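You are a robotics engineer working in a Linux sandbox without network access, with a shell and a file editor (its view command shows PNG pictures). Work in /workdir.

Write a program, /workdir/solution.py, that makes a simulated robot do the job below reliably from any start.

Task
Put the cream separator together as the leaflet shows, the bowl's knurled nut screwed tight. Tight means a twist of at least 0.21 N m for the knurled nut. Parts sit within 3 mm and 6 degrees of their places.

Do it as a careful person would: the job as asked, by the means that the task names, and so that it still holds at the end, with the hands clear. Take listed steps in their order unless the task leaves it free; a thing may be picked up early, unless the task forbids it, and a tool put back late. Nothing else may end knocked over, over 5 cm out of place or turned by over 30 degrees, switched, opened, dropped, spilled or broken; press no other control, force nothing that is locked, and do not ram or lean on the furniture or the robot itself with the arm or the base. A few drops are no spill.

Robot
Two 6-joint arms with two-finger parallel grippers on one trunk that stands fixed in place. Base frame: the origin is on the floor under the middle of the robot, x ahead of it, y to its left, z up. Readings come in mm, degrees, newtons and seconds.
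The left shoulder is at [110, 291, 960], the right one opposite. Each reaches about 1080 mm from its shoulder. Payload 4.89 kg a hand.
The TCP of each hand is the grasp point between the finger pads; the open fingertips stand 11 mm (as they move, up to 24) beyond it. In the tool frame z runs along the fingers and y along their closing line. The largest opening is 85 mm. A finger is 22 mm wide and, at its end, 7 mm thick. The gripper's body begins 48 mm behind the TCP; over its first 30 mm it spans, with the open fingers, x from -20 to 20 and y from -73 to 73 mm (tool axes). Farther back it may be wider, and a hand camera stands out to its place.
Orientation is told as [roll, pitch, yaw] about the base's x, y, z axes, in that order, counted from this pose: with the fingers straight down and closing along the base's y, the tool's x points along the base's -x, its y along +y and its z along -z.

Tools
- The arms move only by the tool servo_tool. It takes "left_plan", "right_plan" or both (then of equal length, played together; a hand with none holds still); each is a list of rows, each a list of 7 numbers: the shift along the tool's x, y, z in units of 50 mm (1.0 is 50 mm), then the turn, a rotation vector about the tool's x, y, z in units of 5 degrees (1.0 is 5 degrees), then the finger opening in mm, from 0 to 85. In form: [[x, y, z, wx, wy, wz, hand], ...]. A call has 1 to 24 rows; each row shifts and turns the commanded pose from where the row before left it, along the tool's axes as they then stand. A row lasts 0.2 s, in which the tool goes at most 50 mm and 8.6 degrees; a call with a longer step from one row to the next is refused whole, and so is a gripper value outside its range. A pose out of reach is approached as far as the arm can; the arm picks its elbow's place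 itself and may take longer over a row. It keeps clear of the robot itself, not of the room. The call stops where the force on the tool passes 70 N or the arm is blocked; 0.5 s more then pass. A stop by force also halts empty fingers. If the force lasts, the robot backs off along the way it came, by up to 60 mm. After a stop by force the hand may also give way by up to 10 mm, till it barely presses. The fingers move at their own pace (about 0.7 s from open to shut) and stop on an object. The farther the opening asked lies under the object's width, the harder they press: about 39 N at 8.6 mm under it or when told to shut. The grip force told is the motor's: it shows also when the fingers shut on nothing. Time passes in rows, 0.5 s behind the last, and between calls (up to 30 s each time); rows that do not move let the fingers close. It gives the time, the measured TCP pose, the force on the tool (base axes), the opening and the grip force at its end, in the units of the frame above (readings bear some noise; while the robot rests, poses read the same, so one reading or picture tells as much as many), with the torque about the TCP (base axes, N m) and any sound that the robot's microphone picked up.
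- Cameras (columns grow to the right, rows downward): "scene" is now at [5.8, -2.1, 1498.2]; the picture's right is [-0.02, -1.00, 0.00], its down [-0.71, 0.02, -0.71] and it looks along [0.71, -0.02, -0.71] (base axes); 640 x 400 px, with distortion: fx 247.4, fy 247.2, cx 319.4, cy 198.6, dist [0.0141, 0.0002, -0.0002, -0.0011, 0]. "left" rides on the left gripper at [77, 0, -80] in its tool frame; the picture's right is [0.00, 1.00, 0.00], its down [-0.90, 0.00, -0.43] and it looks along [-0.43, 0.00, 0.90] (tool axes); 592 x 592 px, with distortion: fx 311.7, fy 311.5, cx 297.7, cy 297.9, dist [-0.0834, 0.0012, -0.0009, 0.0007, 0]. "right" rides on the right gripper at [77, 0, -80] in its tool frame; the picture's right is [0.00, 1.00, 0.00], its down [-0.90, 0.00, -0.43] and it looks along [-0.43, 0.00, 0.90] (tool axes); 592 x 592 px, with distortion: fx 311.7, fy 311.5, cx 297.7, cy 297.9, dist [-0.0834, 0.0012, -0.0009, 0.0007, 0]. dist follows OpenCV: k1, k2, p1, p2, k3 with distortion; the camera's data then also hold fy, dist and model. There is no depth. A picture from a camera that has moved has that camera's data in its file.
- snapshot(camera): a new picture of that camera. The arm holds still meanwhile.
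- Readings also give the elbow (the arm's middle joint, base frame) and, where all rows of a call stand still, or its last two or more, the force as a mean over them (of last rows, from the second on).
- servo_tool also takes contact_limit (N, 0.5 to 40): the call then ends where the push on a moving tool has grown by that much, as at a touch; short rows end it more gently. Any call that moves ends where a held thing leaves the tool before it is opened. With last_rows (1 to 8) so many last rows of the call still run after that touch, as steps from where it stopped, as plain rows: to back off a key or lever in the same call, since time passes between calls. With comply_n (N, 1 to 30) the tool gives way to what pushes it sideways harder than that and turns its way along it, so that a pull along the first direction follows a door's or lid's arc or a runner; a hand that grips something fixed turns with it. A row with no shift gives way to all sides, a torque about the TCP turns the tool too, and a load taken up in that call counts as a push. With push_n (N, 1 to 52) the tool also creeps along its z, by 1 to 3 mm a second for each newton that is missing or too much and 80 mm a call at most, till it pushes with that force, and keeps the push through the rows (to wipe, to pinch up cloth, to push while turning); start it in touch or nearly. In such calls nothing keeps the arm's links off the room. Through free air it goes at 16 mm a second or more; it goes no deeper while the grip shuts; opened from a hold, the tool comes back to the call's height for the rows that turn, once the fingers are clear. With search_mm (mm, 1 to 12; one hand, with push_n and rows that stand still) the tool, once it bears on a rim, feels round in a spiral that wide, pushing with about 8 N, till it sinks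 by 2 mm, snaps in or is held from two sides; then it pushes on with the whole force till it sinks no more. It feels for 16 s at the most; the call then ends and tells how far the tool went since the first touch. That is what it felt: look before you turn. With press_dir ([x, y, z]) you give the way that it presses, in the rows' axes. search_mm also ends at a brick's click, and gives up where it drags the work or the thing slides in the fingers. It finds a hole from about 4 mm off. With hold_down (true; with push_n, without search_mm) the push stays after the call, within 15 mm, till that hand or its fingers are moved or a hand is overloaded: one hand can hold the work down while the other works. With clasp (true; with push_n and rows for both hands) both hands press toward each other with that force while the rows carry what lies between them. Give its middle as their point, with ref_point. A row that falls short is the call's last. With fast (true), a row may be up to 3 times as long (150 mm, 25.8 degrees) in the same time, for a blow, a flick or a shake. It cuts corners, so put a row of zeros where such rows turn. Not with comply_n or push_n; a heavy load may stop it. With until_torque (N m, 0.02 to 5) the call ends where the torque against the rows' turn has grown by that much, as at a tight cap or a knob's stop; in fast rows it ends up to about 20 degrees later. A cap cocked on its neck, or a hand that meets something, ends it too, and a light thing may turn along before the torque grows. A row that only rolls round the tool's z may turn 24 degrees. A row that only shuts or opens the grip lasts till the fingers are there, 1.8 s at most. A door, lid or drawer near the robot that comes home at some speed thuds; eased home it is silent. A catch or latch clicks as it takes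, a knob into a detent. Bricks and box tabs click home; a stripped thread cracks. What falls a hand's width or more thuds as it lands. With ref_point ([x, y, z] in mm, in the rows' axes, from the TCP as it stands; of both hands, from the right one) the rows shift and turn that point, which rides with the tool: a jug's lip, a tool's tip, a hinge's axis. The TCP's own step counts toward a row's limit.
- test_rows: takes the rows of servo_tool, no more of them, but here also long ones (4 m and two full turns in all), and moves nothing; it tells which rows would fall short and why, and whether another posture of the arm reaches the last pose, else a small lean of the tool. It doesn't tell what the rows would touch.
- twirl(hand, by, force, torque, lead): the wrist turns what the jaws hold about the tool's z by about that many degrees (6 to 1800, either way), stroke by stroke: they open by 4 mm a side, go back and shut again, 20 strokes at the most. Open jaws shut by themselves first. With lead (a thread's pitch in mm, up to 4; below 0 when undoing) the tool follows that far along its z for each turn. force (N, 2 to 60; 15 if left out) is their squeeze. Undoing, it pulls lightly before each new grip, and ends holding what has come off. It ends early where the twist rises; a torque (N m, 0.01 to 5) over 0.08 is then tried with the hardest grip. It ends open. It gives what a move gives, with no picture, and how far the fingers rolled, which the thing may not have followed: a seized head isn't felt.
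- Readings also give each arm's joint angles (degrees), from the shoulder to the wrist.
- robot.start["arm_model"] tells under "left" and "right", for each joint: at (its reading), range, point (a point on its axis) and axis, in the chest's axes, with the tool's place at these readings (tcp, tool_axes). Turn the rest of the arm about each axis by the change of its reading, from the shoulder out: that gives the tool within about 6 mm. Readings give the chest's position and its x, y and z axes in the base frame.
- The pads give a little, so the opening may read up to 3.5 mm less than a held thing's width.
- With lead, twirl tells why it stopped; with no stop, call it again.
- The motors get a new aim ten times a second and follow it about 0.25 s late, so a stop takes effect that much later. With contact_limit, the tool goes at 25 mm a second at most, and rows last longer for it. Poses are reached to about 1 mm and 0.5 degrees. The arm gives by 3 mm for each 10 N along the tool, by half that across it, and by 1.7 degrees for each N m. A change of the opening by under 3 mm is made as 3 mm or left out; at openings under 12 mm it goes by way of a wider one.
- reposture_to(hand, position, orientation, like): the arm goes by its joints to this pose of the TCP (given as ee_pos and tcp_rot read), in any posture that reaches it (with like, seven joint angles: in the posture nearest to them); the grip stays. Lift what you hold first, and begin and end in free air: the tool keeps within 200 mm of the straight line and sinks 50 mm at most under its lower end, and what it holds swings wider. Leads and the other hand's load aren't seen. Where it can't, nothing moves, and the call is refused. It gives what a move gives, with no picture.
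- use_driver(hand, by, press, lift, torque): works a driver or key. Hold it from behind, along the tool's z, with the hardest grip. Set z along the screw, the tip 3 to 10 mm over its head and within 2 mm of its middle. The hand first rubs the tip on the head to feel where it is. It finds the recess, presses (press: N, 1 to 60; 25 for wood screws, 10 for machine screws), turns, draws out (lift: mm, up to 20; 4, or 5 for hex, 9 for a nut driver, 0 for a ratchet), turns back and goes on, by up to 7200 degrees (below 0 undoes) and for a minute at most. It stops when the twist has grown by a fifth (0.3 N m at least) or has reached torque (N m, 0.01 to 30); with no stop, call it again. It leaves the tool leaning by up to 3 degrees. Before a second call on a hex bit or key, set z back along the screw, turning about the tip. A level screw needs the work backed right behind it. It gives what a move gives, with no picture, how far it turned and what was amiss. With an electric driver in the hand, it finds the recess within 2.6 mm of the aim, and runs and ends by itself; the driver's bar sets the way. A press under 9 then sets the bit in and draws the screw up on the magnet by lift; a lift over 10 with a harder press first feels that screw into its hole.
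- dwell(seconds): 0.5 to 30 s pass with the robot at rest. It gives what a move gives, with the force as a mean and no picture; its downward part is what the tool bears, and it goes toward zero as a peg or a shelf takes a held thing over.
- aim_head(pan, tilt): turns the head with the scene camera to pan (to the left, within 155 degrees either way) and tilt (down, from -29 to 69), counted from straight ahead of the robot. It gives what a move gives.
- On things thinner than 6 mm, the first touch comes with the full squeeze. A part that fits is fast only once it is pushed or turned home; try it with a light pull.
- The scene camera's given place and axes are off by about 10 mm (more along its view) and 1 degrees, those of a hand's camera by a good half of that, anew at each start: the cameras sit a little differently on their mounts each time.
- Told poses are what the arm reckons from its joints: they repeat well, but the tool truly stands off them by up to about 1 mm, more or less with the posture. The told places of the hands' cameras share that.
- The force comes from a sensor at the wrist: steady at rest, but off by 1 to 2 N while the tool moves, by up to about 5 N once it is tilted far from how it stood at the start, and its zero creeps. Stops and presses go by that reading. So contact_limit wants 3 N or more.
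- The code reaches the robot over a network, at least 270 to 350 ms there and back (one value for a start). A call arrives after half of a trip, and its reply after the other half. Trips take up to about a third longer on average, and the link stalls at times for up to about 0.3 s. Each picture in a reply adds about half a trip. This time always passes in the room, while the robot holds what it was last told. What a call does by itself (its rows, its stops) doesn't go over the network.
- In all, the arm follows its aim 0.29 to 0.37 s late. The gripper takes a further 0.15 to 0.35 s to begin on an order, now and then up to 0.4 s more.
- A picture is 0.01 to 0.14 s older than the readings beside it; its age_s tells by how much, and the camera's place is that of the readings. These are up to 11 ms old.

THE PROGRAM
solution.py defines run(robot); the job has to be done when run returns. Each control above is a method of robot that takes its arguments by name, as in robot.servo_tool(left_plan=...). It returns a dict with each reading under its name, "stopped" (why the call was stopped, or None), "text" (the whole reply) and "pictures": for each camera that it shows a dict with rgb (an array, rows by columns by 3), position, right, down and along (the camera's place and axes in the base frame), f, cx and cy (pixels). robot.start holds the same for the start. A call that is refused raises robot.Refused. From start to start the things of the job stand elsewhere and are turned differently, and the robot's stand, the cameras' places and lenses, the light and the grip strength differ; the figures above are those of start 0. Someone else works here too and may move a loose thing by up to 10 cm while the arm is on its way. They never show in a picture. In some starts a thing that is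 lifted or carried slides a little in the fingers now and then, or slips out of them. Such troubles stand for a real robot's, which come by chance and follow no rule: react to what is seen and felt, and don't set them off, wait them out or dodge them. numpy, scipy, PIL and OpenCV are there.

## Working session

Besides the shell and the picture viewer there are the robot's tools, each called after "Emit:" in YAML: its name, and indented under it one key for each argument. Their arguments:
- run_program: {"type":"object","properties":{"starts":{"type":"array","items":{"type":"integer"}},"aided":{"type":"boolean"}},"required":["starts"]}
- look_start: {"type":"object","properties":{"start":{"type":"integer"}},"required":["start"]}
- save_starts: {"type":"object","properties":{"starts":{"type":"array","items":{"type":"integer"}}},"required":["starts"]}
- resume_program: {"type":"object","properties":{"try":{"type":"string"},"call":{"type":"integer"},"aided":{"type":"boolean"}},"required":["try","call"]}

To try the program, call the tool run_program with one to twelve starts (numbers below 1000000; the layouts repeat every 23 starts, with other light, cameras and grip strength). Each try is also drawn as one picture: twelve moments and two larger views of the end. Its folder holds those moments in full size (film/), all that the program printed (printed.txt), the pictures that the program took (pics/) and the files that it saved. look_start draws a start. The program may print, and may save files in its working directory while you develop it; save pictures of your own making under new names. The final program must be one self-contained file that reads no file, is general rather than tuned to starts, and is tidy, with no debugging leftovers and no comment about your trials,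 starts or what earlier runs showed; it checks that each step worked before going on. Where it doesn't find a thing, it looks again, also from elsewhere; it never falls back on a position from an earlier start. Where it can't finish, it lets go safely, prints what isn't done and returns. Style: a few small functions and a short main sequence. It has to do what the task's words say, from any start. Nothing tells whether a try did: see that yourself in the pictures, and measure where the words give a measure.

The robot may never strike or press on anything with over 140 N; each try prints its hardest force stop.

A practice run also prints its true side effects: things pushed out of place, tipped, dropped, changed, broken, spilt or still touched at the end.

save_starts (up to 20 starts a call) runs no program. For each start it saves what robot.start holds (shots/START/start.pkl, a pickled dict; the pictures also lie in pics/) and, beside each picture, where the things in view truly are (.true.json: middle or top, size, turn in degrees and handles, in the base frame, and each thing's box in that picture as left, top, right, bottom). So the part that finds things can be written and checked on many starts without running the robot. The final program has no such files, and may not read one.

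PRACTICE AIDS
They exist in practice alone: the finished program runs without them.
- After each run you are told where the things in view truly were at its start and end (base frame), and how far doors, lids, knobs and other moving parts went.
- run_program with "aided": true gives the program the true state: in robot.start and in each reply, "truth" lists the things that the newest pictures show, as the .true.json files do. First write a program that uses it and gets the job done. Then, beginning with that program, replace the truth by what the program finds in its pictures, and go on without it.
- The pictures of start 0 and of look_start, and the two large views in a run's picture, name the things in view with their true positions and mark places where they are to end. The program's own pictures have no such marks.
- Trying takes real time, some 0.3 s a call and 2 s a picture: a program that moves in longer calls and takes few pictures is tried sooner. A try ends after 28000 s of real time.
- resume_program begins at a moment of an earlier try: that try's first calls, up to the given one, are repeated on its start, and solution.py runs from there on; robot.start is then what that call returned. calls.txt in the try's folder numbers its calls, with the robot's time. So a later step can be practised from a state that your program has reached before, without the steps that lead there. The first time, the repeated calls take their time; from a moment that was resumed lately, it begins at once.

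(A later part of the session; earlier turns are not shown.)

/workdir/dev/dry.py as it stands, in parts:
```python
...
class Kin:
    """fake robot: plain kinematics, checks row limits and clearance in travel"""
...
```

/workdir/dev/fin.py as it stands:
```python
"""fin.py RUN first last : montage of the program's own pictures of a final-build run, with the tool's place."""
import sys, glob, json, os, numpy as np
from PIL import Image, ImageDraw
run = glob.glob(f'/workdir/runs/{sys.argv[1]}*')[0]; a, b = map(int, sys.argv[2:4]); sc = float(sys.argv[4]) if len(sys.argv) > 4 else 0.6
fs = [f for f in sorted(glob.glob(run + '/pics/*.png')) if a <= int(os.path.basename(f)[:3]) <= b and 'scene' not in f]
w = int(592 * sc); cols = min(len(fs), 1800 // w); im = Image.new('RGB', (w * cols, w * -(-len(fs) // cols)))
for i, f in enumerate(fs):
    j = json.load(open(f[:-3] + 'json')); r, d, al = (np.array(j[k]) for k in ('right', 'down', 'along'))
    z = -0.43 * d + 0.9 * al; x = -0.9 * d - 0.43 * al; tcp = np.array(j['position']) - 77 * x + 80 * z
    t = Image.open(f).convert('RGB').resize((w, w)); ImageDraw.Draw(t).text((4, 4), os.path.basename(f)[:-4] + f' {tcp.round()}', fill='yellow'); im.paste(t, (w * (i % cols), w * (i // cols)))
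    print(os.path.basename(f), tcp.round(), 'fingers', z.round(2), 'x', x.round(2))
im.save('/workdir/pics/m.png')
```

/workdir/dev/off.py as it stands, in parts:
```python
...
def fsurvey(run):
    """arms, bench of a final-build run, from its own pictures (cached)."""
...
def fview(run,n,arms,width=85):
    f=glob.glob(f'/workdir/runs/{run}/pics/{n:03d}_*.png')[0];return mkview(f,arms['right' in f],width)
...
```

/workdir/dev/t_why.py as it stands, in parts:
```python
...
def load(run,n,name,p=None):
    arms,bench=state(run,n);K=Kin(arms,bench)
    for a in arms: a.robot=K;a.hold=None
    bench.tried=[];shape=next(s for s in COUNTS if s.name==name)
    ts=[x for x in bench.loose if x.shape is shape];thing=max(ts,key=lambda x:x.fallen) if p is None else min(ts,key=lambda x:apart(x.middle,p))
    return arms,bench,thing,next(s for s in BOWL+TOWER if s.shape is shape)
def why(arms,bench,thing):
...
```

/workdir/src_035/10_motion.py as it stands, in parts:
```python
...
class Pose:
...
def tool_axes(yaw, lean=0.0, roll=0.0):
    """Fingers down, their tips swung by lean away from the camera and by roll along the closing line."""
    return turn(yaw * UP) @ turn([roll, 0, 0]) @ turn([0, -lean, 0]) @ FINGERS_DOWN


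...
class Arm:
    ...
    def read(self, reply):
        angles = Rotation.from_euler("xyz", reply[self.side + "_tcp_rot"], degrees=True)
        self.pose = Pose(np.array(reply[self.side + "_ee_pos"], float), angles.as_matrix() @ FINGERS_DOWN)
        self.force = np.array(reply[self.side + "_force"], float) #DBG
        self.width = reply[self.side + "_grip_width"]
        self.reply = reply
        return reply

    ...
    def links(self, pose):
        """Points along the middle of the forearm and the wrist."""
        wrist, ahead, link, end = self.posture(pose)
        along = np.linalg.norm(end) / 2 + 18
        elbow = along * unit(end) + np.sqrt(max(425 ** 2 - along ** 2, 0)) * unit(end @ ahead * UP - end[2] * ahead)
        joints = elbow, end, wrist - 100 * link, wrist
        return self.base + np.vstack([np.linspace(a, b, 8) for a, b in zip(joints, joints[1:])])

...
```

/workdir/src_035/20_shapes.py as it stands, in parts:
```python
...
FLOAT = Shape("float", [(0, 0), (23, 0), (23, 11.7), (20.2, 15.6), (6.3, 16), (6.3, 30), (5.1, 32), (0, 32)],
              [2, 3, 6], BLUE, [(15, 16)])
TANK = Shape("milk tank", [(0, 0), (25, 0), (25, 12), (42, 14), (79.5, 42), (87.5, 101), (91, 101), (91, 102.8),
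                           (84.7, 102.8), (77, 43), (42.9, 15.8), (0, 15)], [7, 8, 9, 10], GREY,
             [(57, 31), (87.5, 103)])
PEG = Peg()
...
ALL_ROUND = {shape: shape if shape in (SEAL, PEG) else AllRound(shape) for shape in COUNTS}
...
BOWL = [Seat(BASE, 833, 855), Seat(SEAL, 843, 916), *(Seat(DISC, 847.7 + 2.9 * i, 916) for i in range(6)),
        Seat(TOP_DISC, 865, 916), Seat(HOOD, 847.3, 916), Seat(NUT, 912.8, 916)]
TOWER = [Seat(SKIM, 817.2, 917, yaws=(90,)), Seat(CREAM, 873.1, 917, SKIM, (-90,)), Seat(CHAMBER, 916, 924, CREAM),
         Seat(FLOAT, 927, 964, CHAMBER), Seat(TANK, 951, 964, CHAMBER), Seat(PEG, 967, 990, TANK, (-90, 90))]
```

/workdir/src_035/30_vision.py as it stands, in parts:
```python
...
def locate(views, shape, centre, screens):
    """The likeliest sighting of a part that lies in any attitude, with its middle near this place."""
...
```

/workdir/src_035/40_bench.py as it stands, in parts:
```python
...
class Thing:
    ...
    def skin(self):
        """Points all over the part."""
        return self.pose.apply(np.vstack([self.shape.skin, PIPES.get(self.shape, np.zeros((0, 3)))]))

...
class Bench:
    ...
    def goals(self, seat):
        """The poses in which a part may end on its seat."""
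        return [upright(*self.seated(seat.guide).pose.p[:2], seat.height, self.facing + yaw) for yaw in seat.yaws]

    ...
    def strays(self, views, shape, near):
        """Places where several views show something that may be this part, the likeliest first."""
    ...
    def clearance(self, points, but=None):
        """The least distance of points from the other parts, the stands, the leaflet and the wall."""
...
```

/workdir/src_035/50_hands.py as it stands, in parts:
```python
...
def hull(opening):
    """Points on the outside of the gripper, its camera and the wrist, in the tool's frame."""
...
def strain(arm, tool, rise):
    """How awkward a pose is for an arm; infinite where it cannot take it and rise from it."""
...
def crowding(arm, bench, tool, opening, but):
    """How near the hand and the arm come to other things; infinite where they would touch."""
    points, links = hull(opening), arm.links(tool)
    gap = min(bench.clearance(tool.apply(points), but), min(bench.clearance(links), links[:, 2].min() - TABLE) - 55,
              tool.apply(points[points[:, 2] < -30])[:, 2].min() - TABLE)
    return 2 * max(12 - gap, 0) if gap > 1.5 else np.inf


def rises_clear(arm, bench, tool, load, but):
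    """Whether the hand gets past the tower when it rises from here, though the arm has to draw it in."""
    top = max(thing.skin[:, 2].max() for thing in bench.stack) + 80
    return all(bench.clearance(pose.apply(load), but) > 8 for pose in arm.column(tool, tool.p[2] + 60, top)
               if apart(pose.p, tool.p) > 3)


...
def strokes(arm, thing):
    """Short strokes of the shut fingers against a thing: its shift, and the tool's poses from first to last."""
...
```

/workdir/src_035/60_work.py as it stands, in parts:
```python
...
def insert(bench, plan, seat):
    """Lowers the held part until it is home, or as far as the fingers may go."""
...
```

Emit:
run_program:
  starts: [55,56,57,58,59,60,61,62,63,64]

```text
start 55: the program ran to its end; ended at 1266 s after 467 calls; force stops 0; side effects: none; picture: runs/035_start55/film.png
truly, at the start (base frame, mm): bowl base middle [659.0, 473.0, 781.0], turned 37.0 degrees; rubber seal middle [821.0, 250.0, 766.0], turned -93.0 degrees; cone disc middle [647.0, 174.0, 771.0], turned -93.0 degrees; cone disc middle [651.0, 259.0, 771.0], turned -93.0 degrees; cone disc middle [655.0, 343.0, 771.0], turned -93.0 degrees; cone disc middle [731.0, 169.0, 771.0], turned -93.0 degrees; cone disc middle [736.0, 254.0, 771.0], turned -93.0 degrees; cone disc middle [740.0, 339.0, 771.0], turned -93.0 degrees; necked top disc middle [816.0, 165.0, 778.0], turned -93.0 degrees; bowl hood middle [822.0, 557.0, 768.0], turned 55.0 degrees; skim milk spout middle [662.0, -232.0, 777.0], turned 87.0 degrees; cream spout middle [936.0, -135.0, 765.0], turned -104.0 degrees; float chamber middle [678.0, -499.0, 763.0], turned 173.0 degrees; float middle [606.0, 72.0, 756.0], turned 146.0 degrees;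 milk tank middle [893.0, -464.0, 791.0], turned -84.0 degrees; tap peg middle [924.0, 332.0, 747.0], turned -14.0 degrees
truly, at the end (base frame, mm): skim milk spout middle [750.0, 39.0, 854.0], turned -90.0 degrees; cream spout middle [751.0, -40.0, 898.0], turned -88.0 degrees; float chamber middle [750.0, 0.0, 939.0], turned -116.0 degrees; milk tank middle [750.0, 0.0, 1002.0], turned -42.0 degrees; tap peg middle [751.0, 0.0, 1027.0], turned 90.0 degrees
Mishap: the float chamber did not come up
The separator is put together.

start 56: the program ran to its end; ended at 1302 s after 484 calls; force stops 0; side effects: none; picture: runs/035_start56/film.png
truly, at the start (base frame, mm): bowl base middle [679.0, 465.0, 781.0], turned 148.0 degrees; rubber seal middle [864.0, 271.0, 766.0], turned -89.0 degrees; cone disc middle [696.0, 183.0, 771.0], turned -89.0 degrees; cone disc middle [694.0, 268.0, 771.0], turned -89.0 degrees; cone disc middle [692.0, 353.0, 771.0], turned -89.0 degrees; cone disc middle [781.0, 185.0, 771.0], turned -89.0 degrees; cone disc middle [779.0, 270.0, 771.0], turned -89.0 degrees; cone disc middle [777.0, 355.0, 771.0], turned -89.0 degrees; necked top disc middle [866.0, 186.0, 778.0], turned -89.0 degrees; bowl hood middle [807.0, 512.0, 768.0], turned -127.0 degrees; skim milk spout middle [711.0, -224.0, 777.0], turned 86.0 degrees; cream spout middle [873.0, -238.0, 765.0], turned -108.0 degrees; float chamber middle [792.0, -457.0, 763.0], turned 113.0 degrees; float middle [944.0, -48.0, 756.0], turned -48.0 degrees; milk tank middle [1093.0, -449.0, 791.0], turned 10.0 degrees; tap peg middle [898.0, 524.0, 747.0], turned -47.0 degrees
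truly, at the end (base frame, mm): skim milk spout middle [800.0, 40.0, 854.0], turned -90.0 degrees; cream spout middle [799.0, -39.0, 898.0], turned -91.0 degrees; float chamber middle [800.0, 0.0, 939.0], turned 143.0 degrees; milk tank middle [800.0, 1.0, 1002.0], turned 111.0 degrees; tap peg middle [799.0, 1.0, 1027.0], turned 89.0 degrees
Mishap: the hand lost its load or did not get through
Mishap: the hand lost its load or did not get through
The separator is put together.

start 57: the program ran to its end; ended at 1280 s after 459 calls; force stops 0; side effects: none; picture: runs/035_start57/film.png
truly, at the start (base frame, mm): bowl base middle [657.0, 472.0, 781.0], turned -161.0 degrees; rubber seal middle [836.0, 255.0, 766.0], turned -91.0 degrees; cone disc middle [665.0, 172.0, 771.0], turned -91.0 degrees; cone disc middle [666.0, 257.0, 771.0], turned -91.0 degrees; cone disc middle [667.0, 342.0, 771.0], turned -91.0 degrees; cone disc middle [750.0, 171.0, 771.0], turned -91.0 degrees; cone disc middle [751.0, 256.0, 771.0], turned -91.0 degrees; cone disc middle [752.0, 341.0, 771.0], turned -91.0 degrees; necked top disc middle [835.0, 170.0, 778.0], turned -91.0 degrees; bowl hood middle [771.0, 539.0, 768.0], turned -5.0 degrees; skim milk spout middle [679.0, -297.0, 777.0], turned 106.0 degrees; cream spout middle [943.0, -220.0, 765.0], turned 173.0 degrees; float chamber middle [668.0, -563.0, 763.0], turned -160.0 degrees; float middle [619.0, 46.0, 756.0], turned -149.0 degrees; milk tank middle [972.0, -558.0, 791.0], turned -66.0 degrees; tap peg middle [792.0, 445.0, 747.0], turned -5.0 degrees
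truly, at the end (base frame, mm): skim milk spout middle [750.0, -10.0, 854.0], turned -90.0 degrees; cream spout middle [750.0, -90.0, 898.0], turned -90.0 degrees; float chamber middle [749.0, -50.0, 939.0], turned -120.0 degrees; milk tank middle [749.0, -50.0, 1002.0], turned -47.0 degrees; tap peg middle [749.0, -50.0, 1027.0], turned 90.0 degrees
The separator is put together.

start 58: the program ran to its end; ended at 1293 s after 447 calls; force stops 0; side effects: none; picture: runs/035_start58/film.png
truly, at the start (base frame, mm): bowl base middle [776.0, 463.0, 781.0], turned -166.0 degrees; rubber seal middle [902.0, 164.0, 766.0], turned -91.0 degrees; cone disc middle [730.0, 83.0, 771.0], turned -91.0 degrees; cone disc middle [732.0, 168.0, 771.0], turned -91.0 degrees; cone disc middle [734.0, 253.0, 771.0], turned -91.0 degrees; cone disc middle [815.0, 81.0, 771.0], turned -91.0 degrees; cone disc middle [817.0, 166.0, 771.0], turned -91.0 degrees; cone disc middle [819.0, 251.0, 771.0], turned -91.0 degrees; necked top disc middle [900.0, 79.0, 778.0], turned -91.0 degrees; bowl hood middle [933.0, 358.0, 768.0], turned 13.0 degrees; skim milk spout middle [685.0, -298.0, 777.0], turned -92.0 degrees; cream spout middle [867.0, -336.0, 765.0], turned -100.0 degrees; float chamber middle [802.0, -581.0, 763.0], turned -117.0 degrees; float middle [979.0, -59.0, 756.0], turned -157.0 degrees; milk tank middle [1020.0, -578.0, 791.0], turned -79.0 degrees; tap peg middle [776.0, 351.0, 747.0], turned -67.0 degrees
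truly, at the end (base frame, mm): skim milk spout middle [800.0, -60.0, 854.0], turned -91.0 degrees; cream spout middle [799.0, -140.0, 898.0], turned -92.0 degrees; float chamber middle [800.0, -100.0, 939.0], turned -87.0 degrees; milk tank middle [801.0, -100.0, 1002.0], turned -79.0 degrees; tap peg middle [800.0, -101.0, 1027.0], turned 90.0 degrees
The separator is put together.

start 59: the program ran to its end; ended at 2469 s after 819 calls; force stops 0; side effects: none; picture: runs/035_start59/film.png
truly, at the start (base frame, mm): bowl base middle [693.0, 525.0, 781.0], turned -24.0 degrees; rubber seal middle [815.0, 285.0, 766.0], turned -84.0 degrees; cone disc middle [654.0, 184.0, 771.0], turned -84.0 degrees; cone disc middle [646.0, 268.0, 771.0], turned -84.0 degrees; cone disc middle [638.0, 353.0, 771.0], turned -84.0 degrees; cone disc middle [739.0, 192.0, 771.0], turned -84.0 degrees; cone disc middle [731.0, 276.0, 771.0], turned -84.0 degrees; cone disc middle [723.0, 361.0, 771.0], turned -84.0 degrees; necked top disc middle [824.0, 200.0, 778.0], turned -84.0 degrees; bowl hood middle [831.0, 500.0, 768.0], turned 134.0 degrees; skim milk spout middle [675.0, -186.0, 777.0], turned 82.0 degrees; cream spout middle [925.0, -106.0, 765.0], turned 17.0 degrees; float chamber middle [663.0, -412.0, 763.0], turned -41.0 degrees; float middle [917.0, 47.0, 756.0], turned -106.0 degrees; milk tank middle [904.0, -456.0, 791.0], turned -60.0 degrees; tap peg middle [975.0, 190.0, 747.0], turned -145.0 degrees
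truly, at the end (base frame, mm): skim milk spout middle [751.0, 89.0, 854.0], turned -90.0 degrees; cream spout middle [751.0, 9.0, 898.0], turned -90.0 degrees; float chamber middle [751.0, 49.0, 939.0], turned -39.0 degrees; float middle [862.0, 65.0, 754.0], turned 134.0 degrees; milk tank middle [904.0, -456.0, 791.0], turned -60.0 degrees; tap peg middle [975.0, 190.0, 747.0], turned -145.0 degrees
Mishap: the hand lost its load or did not get through
Mishap: the hand lost its load or did not get through
Mishap: the hand lost its load or did not get through
Mishap: the hand lost its load or did not get through
Mishap: the float is not to be found
Mishap: there is no way to take the float
Mishap: the float is not to be found
Mishap: there is no way to take the float
Mishap: there is no way to take the float
Mishap: there is no way to take the float
Mishap: there is no way to take the float
Mishap: there is no way to take the float
Mishap: the float is not to be found
Mishap: there is no way to take the float
Mishap: there is no way to take the float
Mishap: the float is not to be found
Mishap: the float is not to be found
Mishap: the float is not to be found
Mishap: the float is not to be found
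Stopped, as trying again did not help. Not done: fit the float, fit the milk tank, fit the tap peg

start 60: the program ran to its end; ended at 1595 s after 586 calls; force stops 0; side effects: none; picture: runs/035_start60/film.png
truly, at the start (base frame, mm): bowl base middle [623.0, 461.0, 781.0], turned 161.0 degrees; rubber seal middle [877.0, 252.0, 766.0], turned -87.0 degrees; cone disc middle [711.0, 159.0, 771.0], turned -87.0 degrees; cone disc middle [707.0, 244.0, 771.0], turned -87.0 degrees; cone disc middle [702.0, 329.0, 771.0], turned -87.0 degrees; cone disc middle [796.0, 163.0, 771.0], turned -87.0 degrees; cone disc middle [792.0, 248.0, 771.0], turned -87.0 degrees; cone disc middle [787.0, 333.0, 771.0], turned -87.0 degrees; necked top disc middle [881.0, 168.0, 778.0], turned -87.0 degrees; bowl hood middle [743.0, 440.0, 768.0], turned -164.0 degrees; skim milk spout middle [633.0, -265.0, 777.0], turned 78.0 degrees; cream spout middle [1001.0, -173.0, 765.0], turned -176.0 degrees; float chamber middle [694.0, -482.0, 763.0], turned 11.0 degrees; float middle [903.0, -377.0, 756.0], turned -153.0 degrees; milk tank middle [942.0, -526.0, 791.0], turned 178.0 degrees; tap peg middle [906.0, 381.0, 756.0], turned -122.0 degrees
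truly, at the end (base frame, mm): skim milk spout middle [753.0, 40.0, 854.0], turned -91.0 degrees; cream spout middle [751.0, -40.0, 898.0], turned -90.0 degrees; float chamber middle [750.0, 0.0, 939.0], turned 45.0 degrees; milk tank middle [749.0, -1.0, 1002.0], turned -142.0 degrees; tap peg middle [749.0, 0.0, 1027.0], turned 90.0 degrees
Mishap: the float does not sit right
Mishap: the float chamber does not sit right
Mishap: the cream spout does not sit right
The separator is put together.

start 61: the program ran to its end; ended at 1319 s after 471 calls; force stops 0; side effects: none; picture: runs/035_start61/film.png
truly, at the start (base frame, mm): bowl base middle [833.0, 539.0, 781.0], turned 32.0 degrees; rubber seal middle [810.0, 312.0, 766.0], turned -85.0 degrees; cone disc middle [648.0, 212.0, 771.0], turned -85.0 degrees; cone disc middle [640.0, 297.0, 771.0], turned -85.0 degrees; cone disc middle [633.0, 381.0, 771.0], turned -85.0 degrees; cone disc middle [733.0, 220.0, 771.0], turned -85.0 degrees; cone disc middle [725.0, 304.0, 771.0], turned -85.0 degrees; cone disc middle [717.0, 389.0, 771.0], turned -85.0 degrees; necked top disc middle [818.0, 227.0, 778.0], turned -85.0 degrees; bowl hood middle [911.0, 319.0, 768.0], turned 0.0 degrees; skim milk spout middle [675.0, -190.0, 777.0], turned 90.0 degrees; cream spout middle [899.0, -195.0, 765.0], turned -105.0 degrees; float chamber middle [647.0, -460.0, 763.0], turned 88.0 degrees; float middle [924.0, 26.0, 756.0], turned -135.0 degrees; milk tank middle [850.0, -450.0, 791.0], turned -157.0 degrees; tap peg middle [817.0, 149.0, 749.0], turned -110.0 degrees
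truly, at the end (base frame, mm): skim milk spout middle [750.0, 90.0, 854.0], turned -89.0 degrees; cream spout middle [750.0, 11.0, 898.0], turned -90.0 degrees; float chamber middle [749.0, 50.0, 939.0], turned 118.0 degrees; milk tank middle [748.0, 50.0, 1002.0], turned -126.0 degrees; tap peg middle [748.0, 50.0, 1027.0], turned 90.0 degrees
The separator is put together.

start 62: the program ran to its end; ended at 1315 s after 485 calls; force stops 0; side effects: none; picture: runs/035_start62/film.png
truly, at the start (base frame, mm): bowl base middle [688.0, 377.0, 781.0], turned -165.0 degrees; rubber seal middle [957.0, 150.0, 766.0], turned -101.0 degrees; cone disc middle [774.0, 97.0, 771.0], turned -101.0 degrees; cone disc middle [790.0, 181.0, 771.0], turned -101.0 degrees; cone disc middle [805.0, 264.0, 771.0], turned -101.0 degrees; cone disc middle [858.0, 82.0, 771.0], turned -101.0 degrees; cone disc middle [873.0, 165.0, 771.0], turned -101.0 degrees; cone disc middle [889.0, 249.0, 771.0], turned -101.0 degrees; necked top disc middle [941.0, 66.0, 778.0], turned -101.0 degrees; bowl hood middle [902.0, 504.0, 768.0], turned 159.0 degrees; skim milk spout middle [768.0, -271.0, 777.0], turned -104.0 degrees; cream spout middle [1100.0, -215.0, 765.0], turned 83.0 degrees; float chamber middle [712.0, -539.0, 763.0], turned -142.0 degrees; float middle [657.0, -64.0, 756.0], turned 21.0 degrees; milk tank middle [941.0, -552.0, 791.0], turned -41.0 degrees; tap peg middle [943.0, 418.0, 747.0], turned -112.0 degrees
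truly, at the end (base frame, mm): skim milk spout middle [802.0, -12.0, 854.0], turned -91.0 degrees; cream spout middle [800.0, -91.0, 898.0], turned -90.0 degrees; float chamber middle [800.0, -51.0, 939.0], turned -102.0 degrees; milk tank middle [800.0, -51.0, 1002.0], turned -1.0 degrees; tap peg middle [800.0, -51.0, 1027.0], turned 90.0 degrees
The separator is put together.

start 63: the program ran to its end; ended at 1806 s after 619 calls; force stops 0; side effects: none; picture: runs/035_start63/film.png
truly, at the start (base frame, mm): bowl base middle [694.0, 582.0, 781.0], turned 153.0 degrees; rubber seal middle [857.0, 363.0, 766.0], turned -85.0 degrees; cone disc middle [694.0, 264.0, 771.0], turned -85.0 degrees; cone disc middle [687.0, 349.0, 771.0], turned -85.0 degrees; cone disc middle [680.0, 433.0, 771.0], turned -85.0 degrees; cone disc middle [779.0, 271.0, 771.0], turned -85.0 degrees; cone disc middle [772.0, 356.0, 771.0], turned -85.0 degrees; cone disc middle [765.0, 440.0, 771.0], turned -85.0 degrees; necked top disc middle [864.0, 278.0, 778.0], turned -85.0 degrees; bowl hood middle [798.0, 583.0, 768.0], turned 104.0 degrees; skim milk spout middle [742.0, -180.0, 777.0], turned 68.0 degrees; cream spout middle [1038.0, -51.0, 765.0], turned 16.0 degrees; float chamber middle [758.0, -432.0, 763.0], turned -118.0 degrees; float middle [967.0, 272.0, 756.0], turned 107.0 degrees; milk tank middle [1022.0, -302.0, 791.0], turned 78.0 degrees; tap peg middle [905.0, 469.0, 750.0], turned 0.0 degrees
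truly, at the end (base frame, mm): skim milk spout middle [801.0, 87.0, 854.0], turned -90.0 degrees; cream spout middle [801.0, 8.0, 898.0], turned -89.0 degrees; float chamber middle [800.0, 49.0, 939.0], turned -88.0 degrees; milk tank middle [801.0, 50.0, 1002.0], turned 87.0 degrees; tap peg middle [801.0, 50.0, 1027.0], turned 90.0 degrees
Mishap: the fingers met something on the way to the tap peg
Mishap: the cream spout does not sit right
The separator is put together.

start 64: the program ran to its end; ended at 1337 s after 484 calls; force stops 0; side effects: none; picture: runs/035_start64/film.png
truly, at the start (base frame, mm): bowl base middle [882.0, 496.0, 781.0], turned 2.0 degrees; rubber seal middle [861.0, 294.0, 766.0], turned -84.0 degrees; cone disc middle [700.0, 192.0, 771.0], turned -84.0 degrees; cone disc middle [691.0, 277.0, 771.0], turned -84.0 degrees; cone disc middle [683.0, 362.0, 771.0], turned -84.0 degrees; cone disc middle [784.0, 201.0, 771.0], turned -84.0 degrees; cone disc middle [776.0, 285.0, 771.0], turned -84.0 degrees; cone disc middle [768.0, 370.0, 771.0], turned -84.0 degrees; necked top disc middle [869.0, 209.0, 778.0], turned -84.0 degrees; bowl hood middle [705.0, 573.0, 768.0], turned -170.0 degrees; skim milk spout middle [750.0, -247.0, 777.0], turned 68.0 degrees; cream spout middle [951.0, -200.0, 765.0], turned -83.0 degrees; float chamber middle [771.0, -486.0, 763.0], turned 15.0 degrees; float middle [677.0, 85.0, 756.0], turned 55.0 degrees; milk tank middle [980.0, -496.0, 791.0], turned 75.0 degrees; tap peg middle [968.0, 368.0, 747.0], turned -15.0 degrees
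truly, at the end (base frame, mm): skim milk spout middle [801.0, 39.0, 854.0], turned -90.0 degrees; cream spout middle [801.0, -41.0, 898.0], turned -91.0 degrees; float chamber middle [801.0, 0.0, 939.0], turned 55.0 degrees; milk tank middle [801.0, 0.0, 1002.0], turned 115.0 degrees; tap peg middle [802.0, 2.0, 1027.0], turned 90.0 degrees
Mishap: the bowl base did not come up
The separator is put together.
```

```bash
cd /workdir && cat > dev/where.py <<'EOF'
"""where.py RUN a b : tool places of a final-build run's pictures."""
import sys, glob, json, os, numpy as np
run = glob.glob(f'/workdir/runs/{sys.argv[1]}*')[0]; a, b = map(int, sys.argv[2:4])
out=[]
for f in sorted(glob.glob(run + '/pics/*.json'), key=lambda f:int(os.path.basename(f).split('_')[0])):
    n=int(os.path.basename(f).split('_')[0])
    if a<=n<=b and 'scene' not in f:
        j = json.load(open(f)); r, d, al = (np.array(j[k]) for k in ('right', 'down', 'along'))
        z = -0.43 * d + 0.9 * al; x = -0.9 * d - 0.43 * al; tcp = np.array(j['position']) - 77 * x + 80 * z
        out.append(f"{n}{os.path.basename(f).split('_')[1][0]}({tcp[0]:.0f},{tcp[1]:.0f},{tcp[2]:.0f})")
print(' '.join(out))
EOF
python3 dev/where.py 035_start59 440 760
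```

```text
441r(663,-415,835) 446r(664,-414,810) 449r(752,48,974) 456r(751,48,1011) 462l(916,49,826) 467l(915,50,813) 474r(772,22,1038) 476r(833,36,1036) 478r(791,-11,1032) 481l(658,467,1060) 483l(879,428,1059) 486l(788,128,1060) 489r(660,-412,1060) 491r(878,-371,1061) 493r(790,-72,1059) 497l(856,87,1032) 499l(853,58,996) 501l(799,72,1035) 504r(752,47,1015) 509r(796,37,1037) 511r(838,30,1035) 514r(769,-21,1036) 516r(751,47,1014) 522l(857,88,1035) 524l(841,67,1017) 526l(798,76,1035) 530l(644,454,1060) 532l(864,413,1059) 534l(774,114,1060) 537r(645,-427,1060) 539r(864,-386,1060) 541r(775,-86,1060) 545l(857,79,1033) 547l(850,50,997) 549l(795,68,1035) 552r(750,49,1016) 560l(861,88,1033) 562l(841,67,1011) 564l(798,76,1035) 567l(581,390,1060) 569l(799,349,1060) 571l(710,50,1059) 574r(581,-490,1060) 576r(800,-452,1060) 578r(710,-151,1061) 582l(837,91,1031) 584l(843,63,1035) 586l(811,58,1035) 591r(751,48,1014) 597l(839,97,1032) 599l(841,73,1035) 601l(817,64,1035) 605r(752,48,1014) 612l(838,98,1031) 614l(842,73,1036) 616l(818,64,1035) 619l(689,499,1060) 621l(909,460,1060) 623l(820,158,1059) 626r(689,-380,1061) 628r(910,-342,1060) 630r(819,-42,1061) 634l(812,101,1028) 636l(850,73,1035) 638l(839,47,1035) 642r(749,49,1015) 648l(824,99,997) 650l(845,80,1035) 652l(842,52,1035) 655r(753,48,1016) 663l(827,100,996) 665l(846,81,1034) 667l(843,52,1035) 671r(752,48,1014) 678l(826,101,995) 680l(847,81,1035) 683l(843,52,1035) 686l(593,403,1060) 688l(812,362,1060) 690l(721,62,1059) 693r(593,-478,1061) 695r(812,-439,1059) 697r(724,-138,1061) 701l(805,105,1030) 703l(855,74,1036) 705l(844,48,1035) 708r(749,49,1015) 715l(821,102,995) 717l(848,82,1035) 719l(848,50,1035) 723r(753,48,1016) 729l(820,101,997) 731l(847,82,1035) 733l(849,49,1036) 737r(752,48,1013) 744l(819,102,997) 746l(848,82,1035) 748l(848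,50,1035) 751l(626,435,1060) 753l(845,395,1061) 755l(754,95,1059) 758r(627,-445,1060) 760r(846,-405,1059)
```

View /workdir/runs/035_start59/film.png

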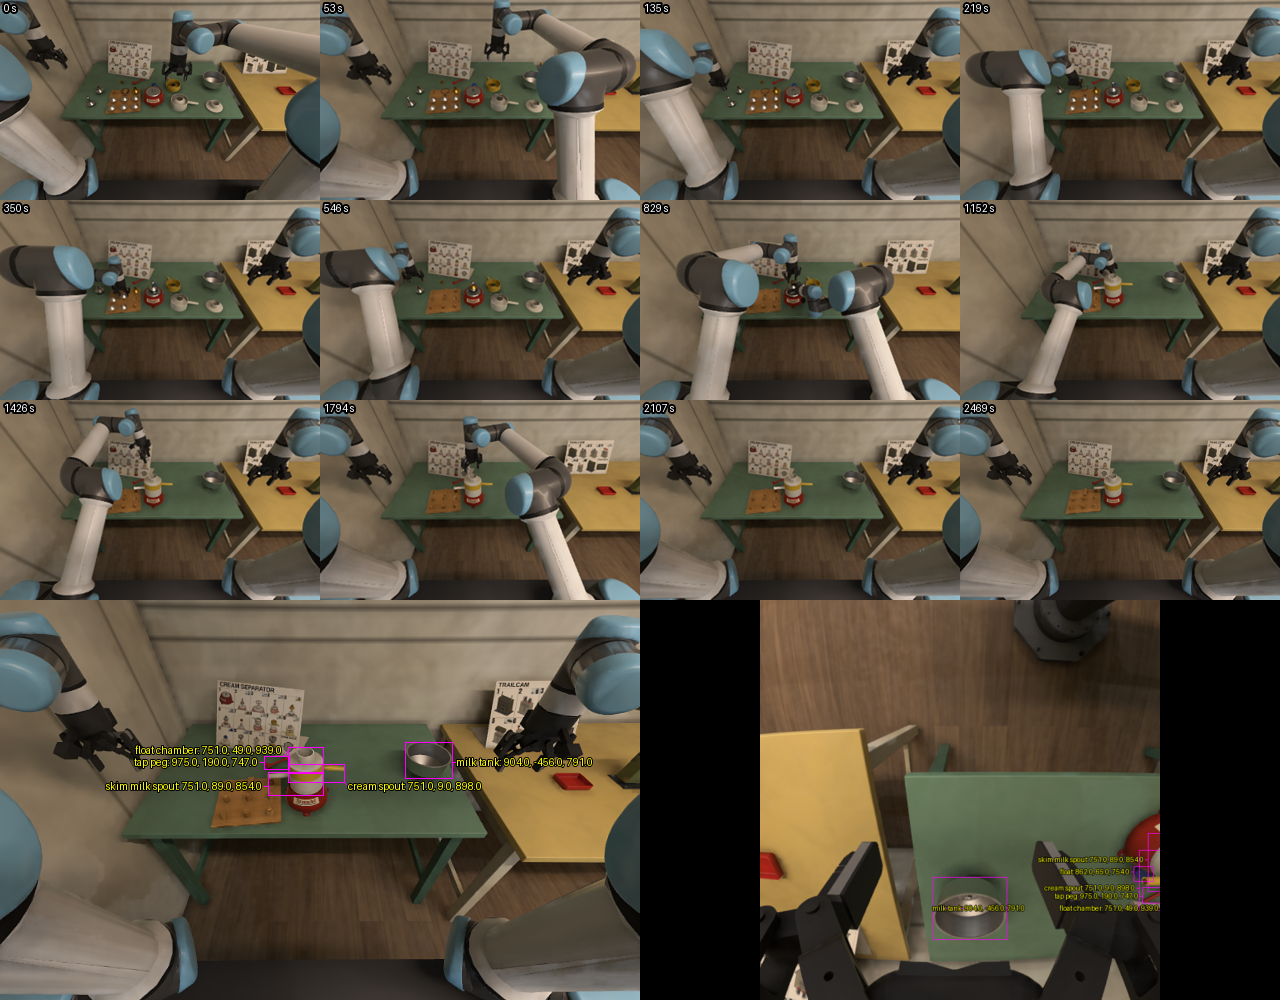

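```bash
cd /workdir && python3 dev/fin.py 035_start59 456 526 0.5 > /dev/null; grep -n "" runs/035_start59/calls.txt | awk '{print $1,$2,$4}' | sed 's/^[0-9]*://' | awk '$2>1130 && $2<1330 {printf "%s:%s:%s ",$1,$2,substr($3,1,4)}'
```

```text
405:1130.5:serv 406:1132.1:serv 407:1132.4:snap 408:1137.9:serv 409:1143.8:serv 410:1145.6:serv 411:1152.4:serv 412:1152.8:snap 413:1155.6:serv 414:1159.1:serv 415:1161.3:serv 416:1163.7:serv 417:1164.0:snap 418:1167.8:serv 419:1171.4:serv 420:1174.0:serv 421:1175.5:serv 422:1179.7:serv 423:1184.4:serv 424:1184.7:snap 425:1189.5:serv 426:1189.8:snap 427:1194.6:serv 428:1195.0:snap 429:1206.2:serv 430:1208.4:serv 431:1208.7:snap 432:1211.3:serv 433:1211.6:snap 434:1214.6:serv 435:1214.9:snap 436:1218.9:serv 437:1221.2:serv 438:1221.5:snap 439:1224.1:serv 440:1224.5:snap 441:1227.6:serv 442:1227.9:snap 443:1232.1:serv 444:1234.7:serv 445:1239.3:serv 446:1239.6:snap 447:1244.3:serv 448:1244.7:snap 449:1249.5:serv 450:1249.8:snap 451:1255.5:serv 452:1260.3:serv 453:1260.7:snap 454:1262.7:serv 455:1266.3:serv 456:1267.8:serv 457:1272.0:serv 458:1272.3:snap 459:1277.1:serv 460:1277.4:snap 461:1282.3:serv 462:1282.6:snap 463:1293.9:serv 464:1294.2:snap 465:1324.6:serv 466:1328.2:serv 467:1329.8:serv 
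```

View /workdir/pics/m.png

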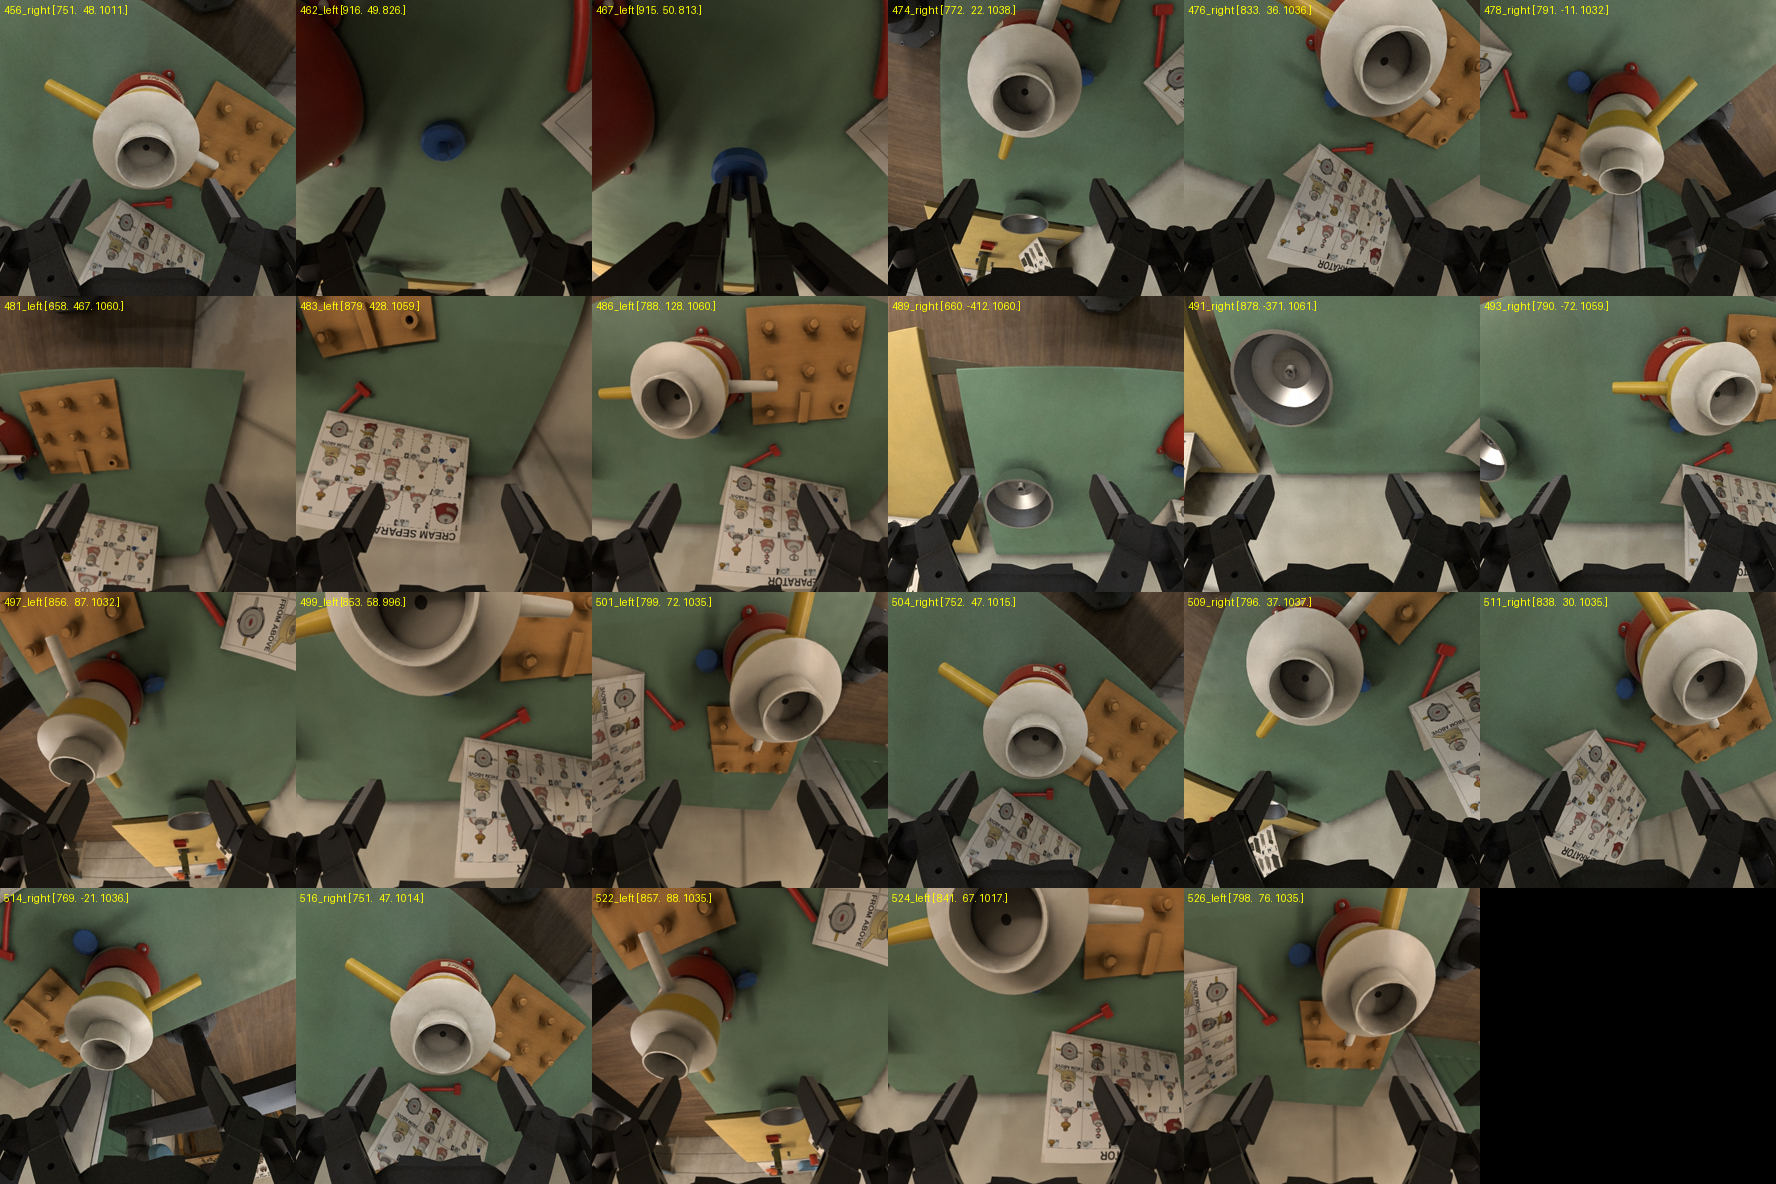

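```bash
cd /workdir && cat > dev/t_59.py <<'EOF'
exec(open('/workdir/dev/off.py').read())
run='035_start59'
def state():
    arms,bench=fsurvey(run)
    for seat in BOWL+TOWER[:3]: bench.stack.append(Thing(seat.shape,bench.goals(seat)[0]))
    bench.loose=[t for t in bench.loose if t.shape in (TANK,PEG)]
    return arms,bench
if __name__=='__main__' and len(sys.argv)==1:
    arms,bench=state()
    for ns in ((474,476,478),(497,499,501),(509,511,514),(522,524,526),(582,584,586),(648,650,652),(744,746,748)):
        views=[fview(run,n,arms) for n in ns];places=bench.strays(views,FLOAT,np.array([850,60,760.]))
        for place in places[:1] or [np.array([860,65,756.])]:
            t0=time.time();seen=locate(views,ALL_ROUND[FLOAT],place,bench.things);t=Thing(FLOAT,seen.pose)
            print(ns,len(places),t.middle,round(t.tilt),t.pose.R[:,2],round(seen.match,2),round(seen.colour,2),round(seen.share,2),'low',t.skin[:,2].min().round(1),round(time.time()-t0))
            pickle.dump((t.pose.p,t.pose.R),open(f'/tmp/f59_{ns[0]}.pkl','wb'))
EOF
export OMP_NUM_THREADS=1 OPENBLAS_NUM_THREADS=1; time python3 dev/t_59.py; cat dev/t_why.py
```

```text
  strays [([873.0, 60.0, 770.0], 37)]
(474, 476, 478) 1 [864.08  66.88 747.76] 148 [-0.01  0.53 -0.85] 0.44 0.47 1.0 low 731.5 6
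  strays []
(497, 499, 501) 0 [861.72  66.79 754.66] 133 [-0.11  0.73 -0.68] 0.38 0.56 1.0 low 740.1 5
  strays [([872.0, 64.0, 770.0], 37)]
(509, 511, 514) 1 [862.16  65.99 754.23] 133 [-0.14  0.71 -0.69] 0.55 0.63 1.0 low 739.6 6
  strays []
(522, 524, 526) 0 [861.45  66.73 754.72] 133 [-0.12  0.72 -0.68] 0.4 0.57 1.01 low 740.1 6
  strays [([867.0, 63.0, 768.0], 52)]
(582, 584, 586) 1 [862.17  67.15 748.39] 149 [-0.05  0.51 -0.86] 0.43 0.61 0.98 low 732.0 6
  strays [([860.0, 60.0, 769.0], 77)]
(648, 650, 652) 1 [862.1   67.23 747.83] 149 [-0.06  0.51 -0.86] 0.51 0.69 0.98 low 731.5 5
  strays [([860.0, 60.0, 768.0], 77)]
(744, 746, 748) 1 [861.7   66.33 753.44] 133 [-0.12  0.73 -0.68] 0.51 0.89 1.01 low 738.8 7
from dry import *
import collections
def load(run,n,name,p=None):
    arms,bench=state(run,n);K=Kin(arms,bench)
    for a in arms: a.robot=K;a.hold=None
    bench.tried=[];shape=next(s for s in COUNTS if s.name==name)
    ts=[x for x in bench.loose if x.shape is shape];thing=max(ts,key=lambda x:x.fallen) if p is None else min(ts,key=lambda x:apart(x.middle,p))
    return arms,bench,thing,next(s for s in BOWL+TOWER if s.shape is shape)
def why(arms,bench,thing):
    C=collections.Counter();ok=[]
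    for cost,grip,tool in grasps(thing):
        for arm in arms:
            if strain(arm,tool,45)==np.inf: C['strain']+=1;continue
            pts=hull(grip.width+grip.play);W=tool.apply(pts)
            if W[pts[:,2]<-30][:,2].min()-TABLE<1.5: C['table']+=1;continue
            if bench.clearance(arm.links(tool))-55<1.5: C['links']+=1;continue
            if bench.clearance(W,thing)<1.5:
                g={'leaflet':np.maximum(bench.off_leaflet(W),W[:,2]-LEAFLET).min(),'board':np.maximum(bench.lookup(bench.to_board,W),W[:,2]-BOARD).min() if thing.skin[:,2].min()<BOARD-3 else 99}
                for t in bench.things+bench.stands:
                    if t is not thing: g[t.shape.name]=min(g.get(t.shape.name,99),t.shape.distance(t.pose.inverse().apply(W)).min())
                k=min(g,key=g.get);C[k if g[k]<1.5 else 'pipe/wall']+=1;continue
            plan=Plan(arm,thing,grip,tool.inverse()@thing.pose,None,0)
            if hindrance(plan,bench,thing.pose)==np.inf: C['rise']+=1;continue
            ok.append((arm.side[0],round(cost),grip.width,arm.yaw_and_lean(tool)))
    print(thing.shape.name,thing.middle,round(thing.tilt),'hd',round(heading(thing.pose.R[:,2])),'housing',bench.housing.pose.p[:2].round(),dict(C),'ok',len(ok),sorted(ok,key=lambda o:o[1])[:2])
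if __name__=='__main__':
  for a in sys.argv[1:]:
    r,n,name=a.split(':');arms,bench,thing,seat=load(r if '_' in r else '022_start'+r,int(n),name);why(arms,bench,thing);out=[]
    plan=bring(arms,bench,thing,seat,out);print('   ',' | '.join(out),'OK' if plan else 'NO',flush=True)
real	1m54.262s
user	1m50.124s
sys	0m0.479s
```

```bash
cd /workdir && cat dev/dry.py; cat > dev/t_59b.py <<'EOF'
import sys; sys.path.insert(0,'/workdir/dev')
from t_why import *
def st():
    arms,bench=fsurvey('035_start59')
    for seat in BOWL+TOWER[:3]: bench.stack.append(Thing(seat.shape,bench.goals(seat)[0]))
    bench.loose=[t for t in bench.loose if t.shape in (TANK,PEG)]
    K=Kin(arms,bench)
    for a in arms: a.robot=K;a.hold=None;a.pose=Pose(np.array([500,480.*a.sign,1100]),tool_axes(0))
    thing=Thing(FLOAT,Pose(*pickle.load(open('/tmp/f59_509.pkl','rb'))));bench.loose.append(thing);bench.tried=[]
    return arms,bench,thing
if __name__=='__main__':
    arms,bench,thing=st();why(arms,bench,thing)
    C=collections.Counter()
    for arm in arms:
        for shift,stroke in strokes(arm,thing):
            if max(strain(arm,t,45) for t in stroke)==np.inf: C['strain']+=1;continue
            if min(bench.clearance(arm.links(t)) for t in stroke)<56.5: C['links']+=1;continue
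            if max(crowding(arm,bench,t,0,b) for t,b in zip(stroke,(None,thing,thing)))==np.inf: C['hand']+=1;continue
            if not rises_clear(arm,bench,stroke[0],hull(0),thing): C['rise']+=1;continue
            C['ok']+=1
    print(C)
EOF
export OMP_NUM_THREADS=1 OPENBLAS_NUM_THREADS=1; time python3 dev/t_59b.py
```

```text
from off import *
def upgrade(bench,first=None):
    for k,v in dict(last_seen={},tried=[],used=[],searches=0,shaken=False).items():
        if not hasattr(bench,k): setattr(bench,k,v)
    if hasattr(bench,'left_end') and len(bench.stands)==13: return
    if first is None: bench.map_board()
    else: bench.stands,bench.to_board=first.stands,first.to_board
def state(run,n=None):
    S=sorted(glob.glob(f'/workdir/runs/{run}/state_*.pkl'));arms,b0=pstate(S[0])[:2];upgrade(b0)
    if n is None: return arms,b0
    arms,bench=pstate(f'/workdir/runs/{run}/state_{n:04d}.pkl')[:2];upgrade(bench,b0);return arms,bench
def desc(plan):
    a=plan.arm;y0,l0=a.yaw_and_lean(plan.tool(plan.thing.pose));y1,l1=a.yaw_and_lean(plan.tool(plan.goal))
    return f"{plan.thing.shape.name.split()[-2 if plan.thing.shape in PIPES else -1]}:{a.side[0]} y{y0:.0f} l{-l0[1]:.0f}>{-l1[1]:.0f} c{plan.cost:.0f}"
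class Kin:
    """fake robot: plain kinematics, checks row limits and clearance in travel"""
    Refused=RuntimeError
    def __init__(s,arms,bench): s.arms={a.side:a for a in arms};s.bench=bench;s.rows=0;s.worst=99;s.top=0;s.gap=99;s.check=False;s.slow=0
    def servo_tool(s,**kw):
        side='left' if 'left_plan' in kw else 'right';a=s.arms[side];p=a.pose;plan=kw[side+'_plan'];assert 1<=len(plan)<=24
        load=hull(a.opening)
        if a.hold: load=np.vstack([load,Thing(a.hold.thing.shape,a.hold.held).skin])
        for r in plan:
            assert np.linalg.norm(r[:3])<=1.0001 and np.linalg.norm(r[3:6])*5<=8.6,r
            p=p@Pose(np.array(r[:3])*50,turn(np.array(r[3:6])*5));s.rows+=1;s.worst=min(s.worst,a.spare(p));s.top=max(s.top,p.p[2])
            if 'contact_limit' in kw: s.slow+=np.linalg.norm(r[:3])*2
            if s.check: s.gap=min(s.gap,s.bench.clearance(p.apply(load)),s.bench.clearance(a.links(p))-45)
        e=Rotation.from_matrix(p.R@FINGERS_DOWN).as_euler('xyz',degrees=True)
        return {side+'_tcp_rot':e,side+'_ee_pos':p.p,side+'_force':[0,0,0],side+'_moment':[0,0,0],side+'_grip_width':plan[-1][6],'stopped':None}
def sim(arms,bench,plan,up):
    arm=plan.arm;K=arm.robot;K.check=True;park(arms[arm is arms[0]]);tool=plan.tool(plan.thing.pose);arm.opening=85.
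    rise=max(plan.thing.skin[:,2].max()-tool.apply(hull(plan.grip.width))[:,2].min(),0)+28
    travel(arm,bench,hover(arm,bench,tool,rise));K.check=False;arm.opening=plan.grip.width
    arm.move(tool);arm.hold=plan;bench.loose.remove(plan.thing);arm.move(arm.pose.shifted(30*UP));K.check=True
    travel(arm,bench,arm.reachable(plan.tool(plan.goal).shifted(up*UP)));K.check=False;arm.move(plan.tool(plan.goal));arm.hold=None;arm.move(arm.reachable(arm.pose.shifted((up+plan.thing.shape.height/2+20)*UP)))
def note(K,out,name):
    if K.worst<0: out.append(f'{name} spare {K.worst:.0f}')
    if K.gap<6: out.append(f'{name} GAP {K.gap:.0f}')
    K.worst=K.gap=99
def bring(arms,bench,thing,seat,out,shift_only=False):
    K=arms[0].robot
    for k in range(4):
        t=time.time();plan=None if shift_only else plan_seating(arms,bench,thing,seat)
        if plan:
            if time.time()-t>4: out.append(f'{seat.shape.name} {time.time()-t:.0f}s')
            if plan.cost>22 or seat.shape is PEG or thing.fallen: out.append(desc(plan))
            sim(arms,bench,plan,seat.entry-seat.height+10);note(K,out,seat.shape.name);return plan
        plan=plan_shift(arms,bench,thing,seat)
        out.append('SHIFT '+(desc(plan)+f' to {Thing(thing.shape,plan.goal).middle[:2].round()} t{Thing(thing.shape,plan.goal).tilt:.0f}' if plan else thing.shape.name+' IMPOSSIBLE')+f' {time.time()-t:.0f}s')
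        if not plan and (plan:=plan_clearing(arms,bench,thing)):
            out.append('CLEAR '+desc(plan)+f' {plan.goal.p}');sim(arms,bench,plan,30);bench.loose.append(Thing(plan.thing.shape,plan.goal));continue
        if not plan:
            t=time.time();arm,st=plan_nudge(arms,bench,thing);out.append(f'NUDGE {arm.side} {arm.yaw_and_lean(st[0])} {st[0].p.round()} {st[-1].p.round()} {time.time()-t:.0f}s' if arm else 'no nudge');bench.loose.remove(thing);return
        sim(arms,bench,plan,30);note(K,out,'shift');thing=Thing(thing.shape,plan.goal)
        if thing.shape is not PEG and thing.tilt<60: thing=Thing(thing.shape,upright(*thing.middle[:2],TABLE,heading(thing.pose.R[:,0])))
        bench.loose.append(thing)
        if shift_only: return
def dry(arms,bench):
    out=[];K=Kin(arms,bench)
    for a in arms: a.robot=K
    for seat in BOWL+TOWER:
        if seat is TOWER[0]:
            for s in TOWER[1:]:
                th=bench.at_hand(s.shape)[0]
                if not plan_seating(arms,bench.ahead_of(s),th,s): bring(arms,bench,th,s,out,True)
        plan=bring(arms,bench,bench.at_hand(seat.shape)[0],seat,out)
        bench.stack.append(Thing(seat.shape,plan.goal if plan else bench.goals(seat)[0]))
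    K.check=True
    for seat in TOWER[:2]:
        goal=bench.goals(seat)[0];due=heading(goal.R[:,0]);arm,other=arms if due>0 else arms[::-1];park(other);arm.opening=85.
        travel(arm,bench,arm.reachable(on_pipe(seat,goal,due)@upright(0,0,-70)));note(K,out,'pipe')
    for a in arms: park(a)
    note(K,out,'park')
    return out+[f'rows {K.rows} slow {K.slow:.0f}s top {K.top:.0f}']
if __name__=='__main__':
  for d in sys.argv[1:]:
    arms,bench=state(d);t=time.time()
    try: print(d,len(bench.loose),' | '.join(dry(arms,bench)),f'cpu {time.time()-t:.0f}',flush=True)
    except Exception as e:
        import traceback;print(d,traceback.format_exc()[-400:])
float [862.16  65.99 754.23] 133 hd 101 housing [750.  49.] {'strain': 1113, 'links': 75, 'housing': 64} ok 0 []
Counter({'links': 939, 'strain': 294, 'hand': 63})
real	0m6.772s
user	0m6.547s
sys	0m0.082s
```

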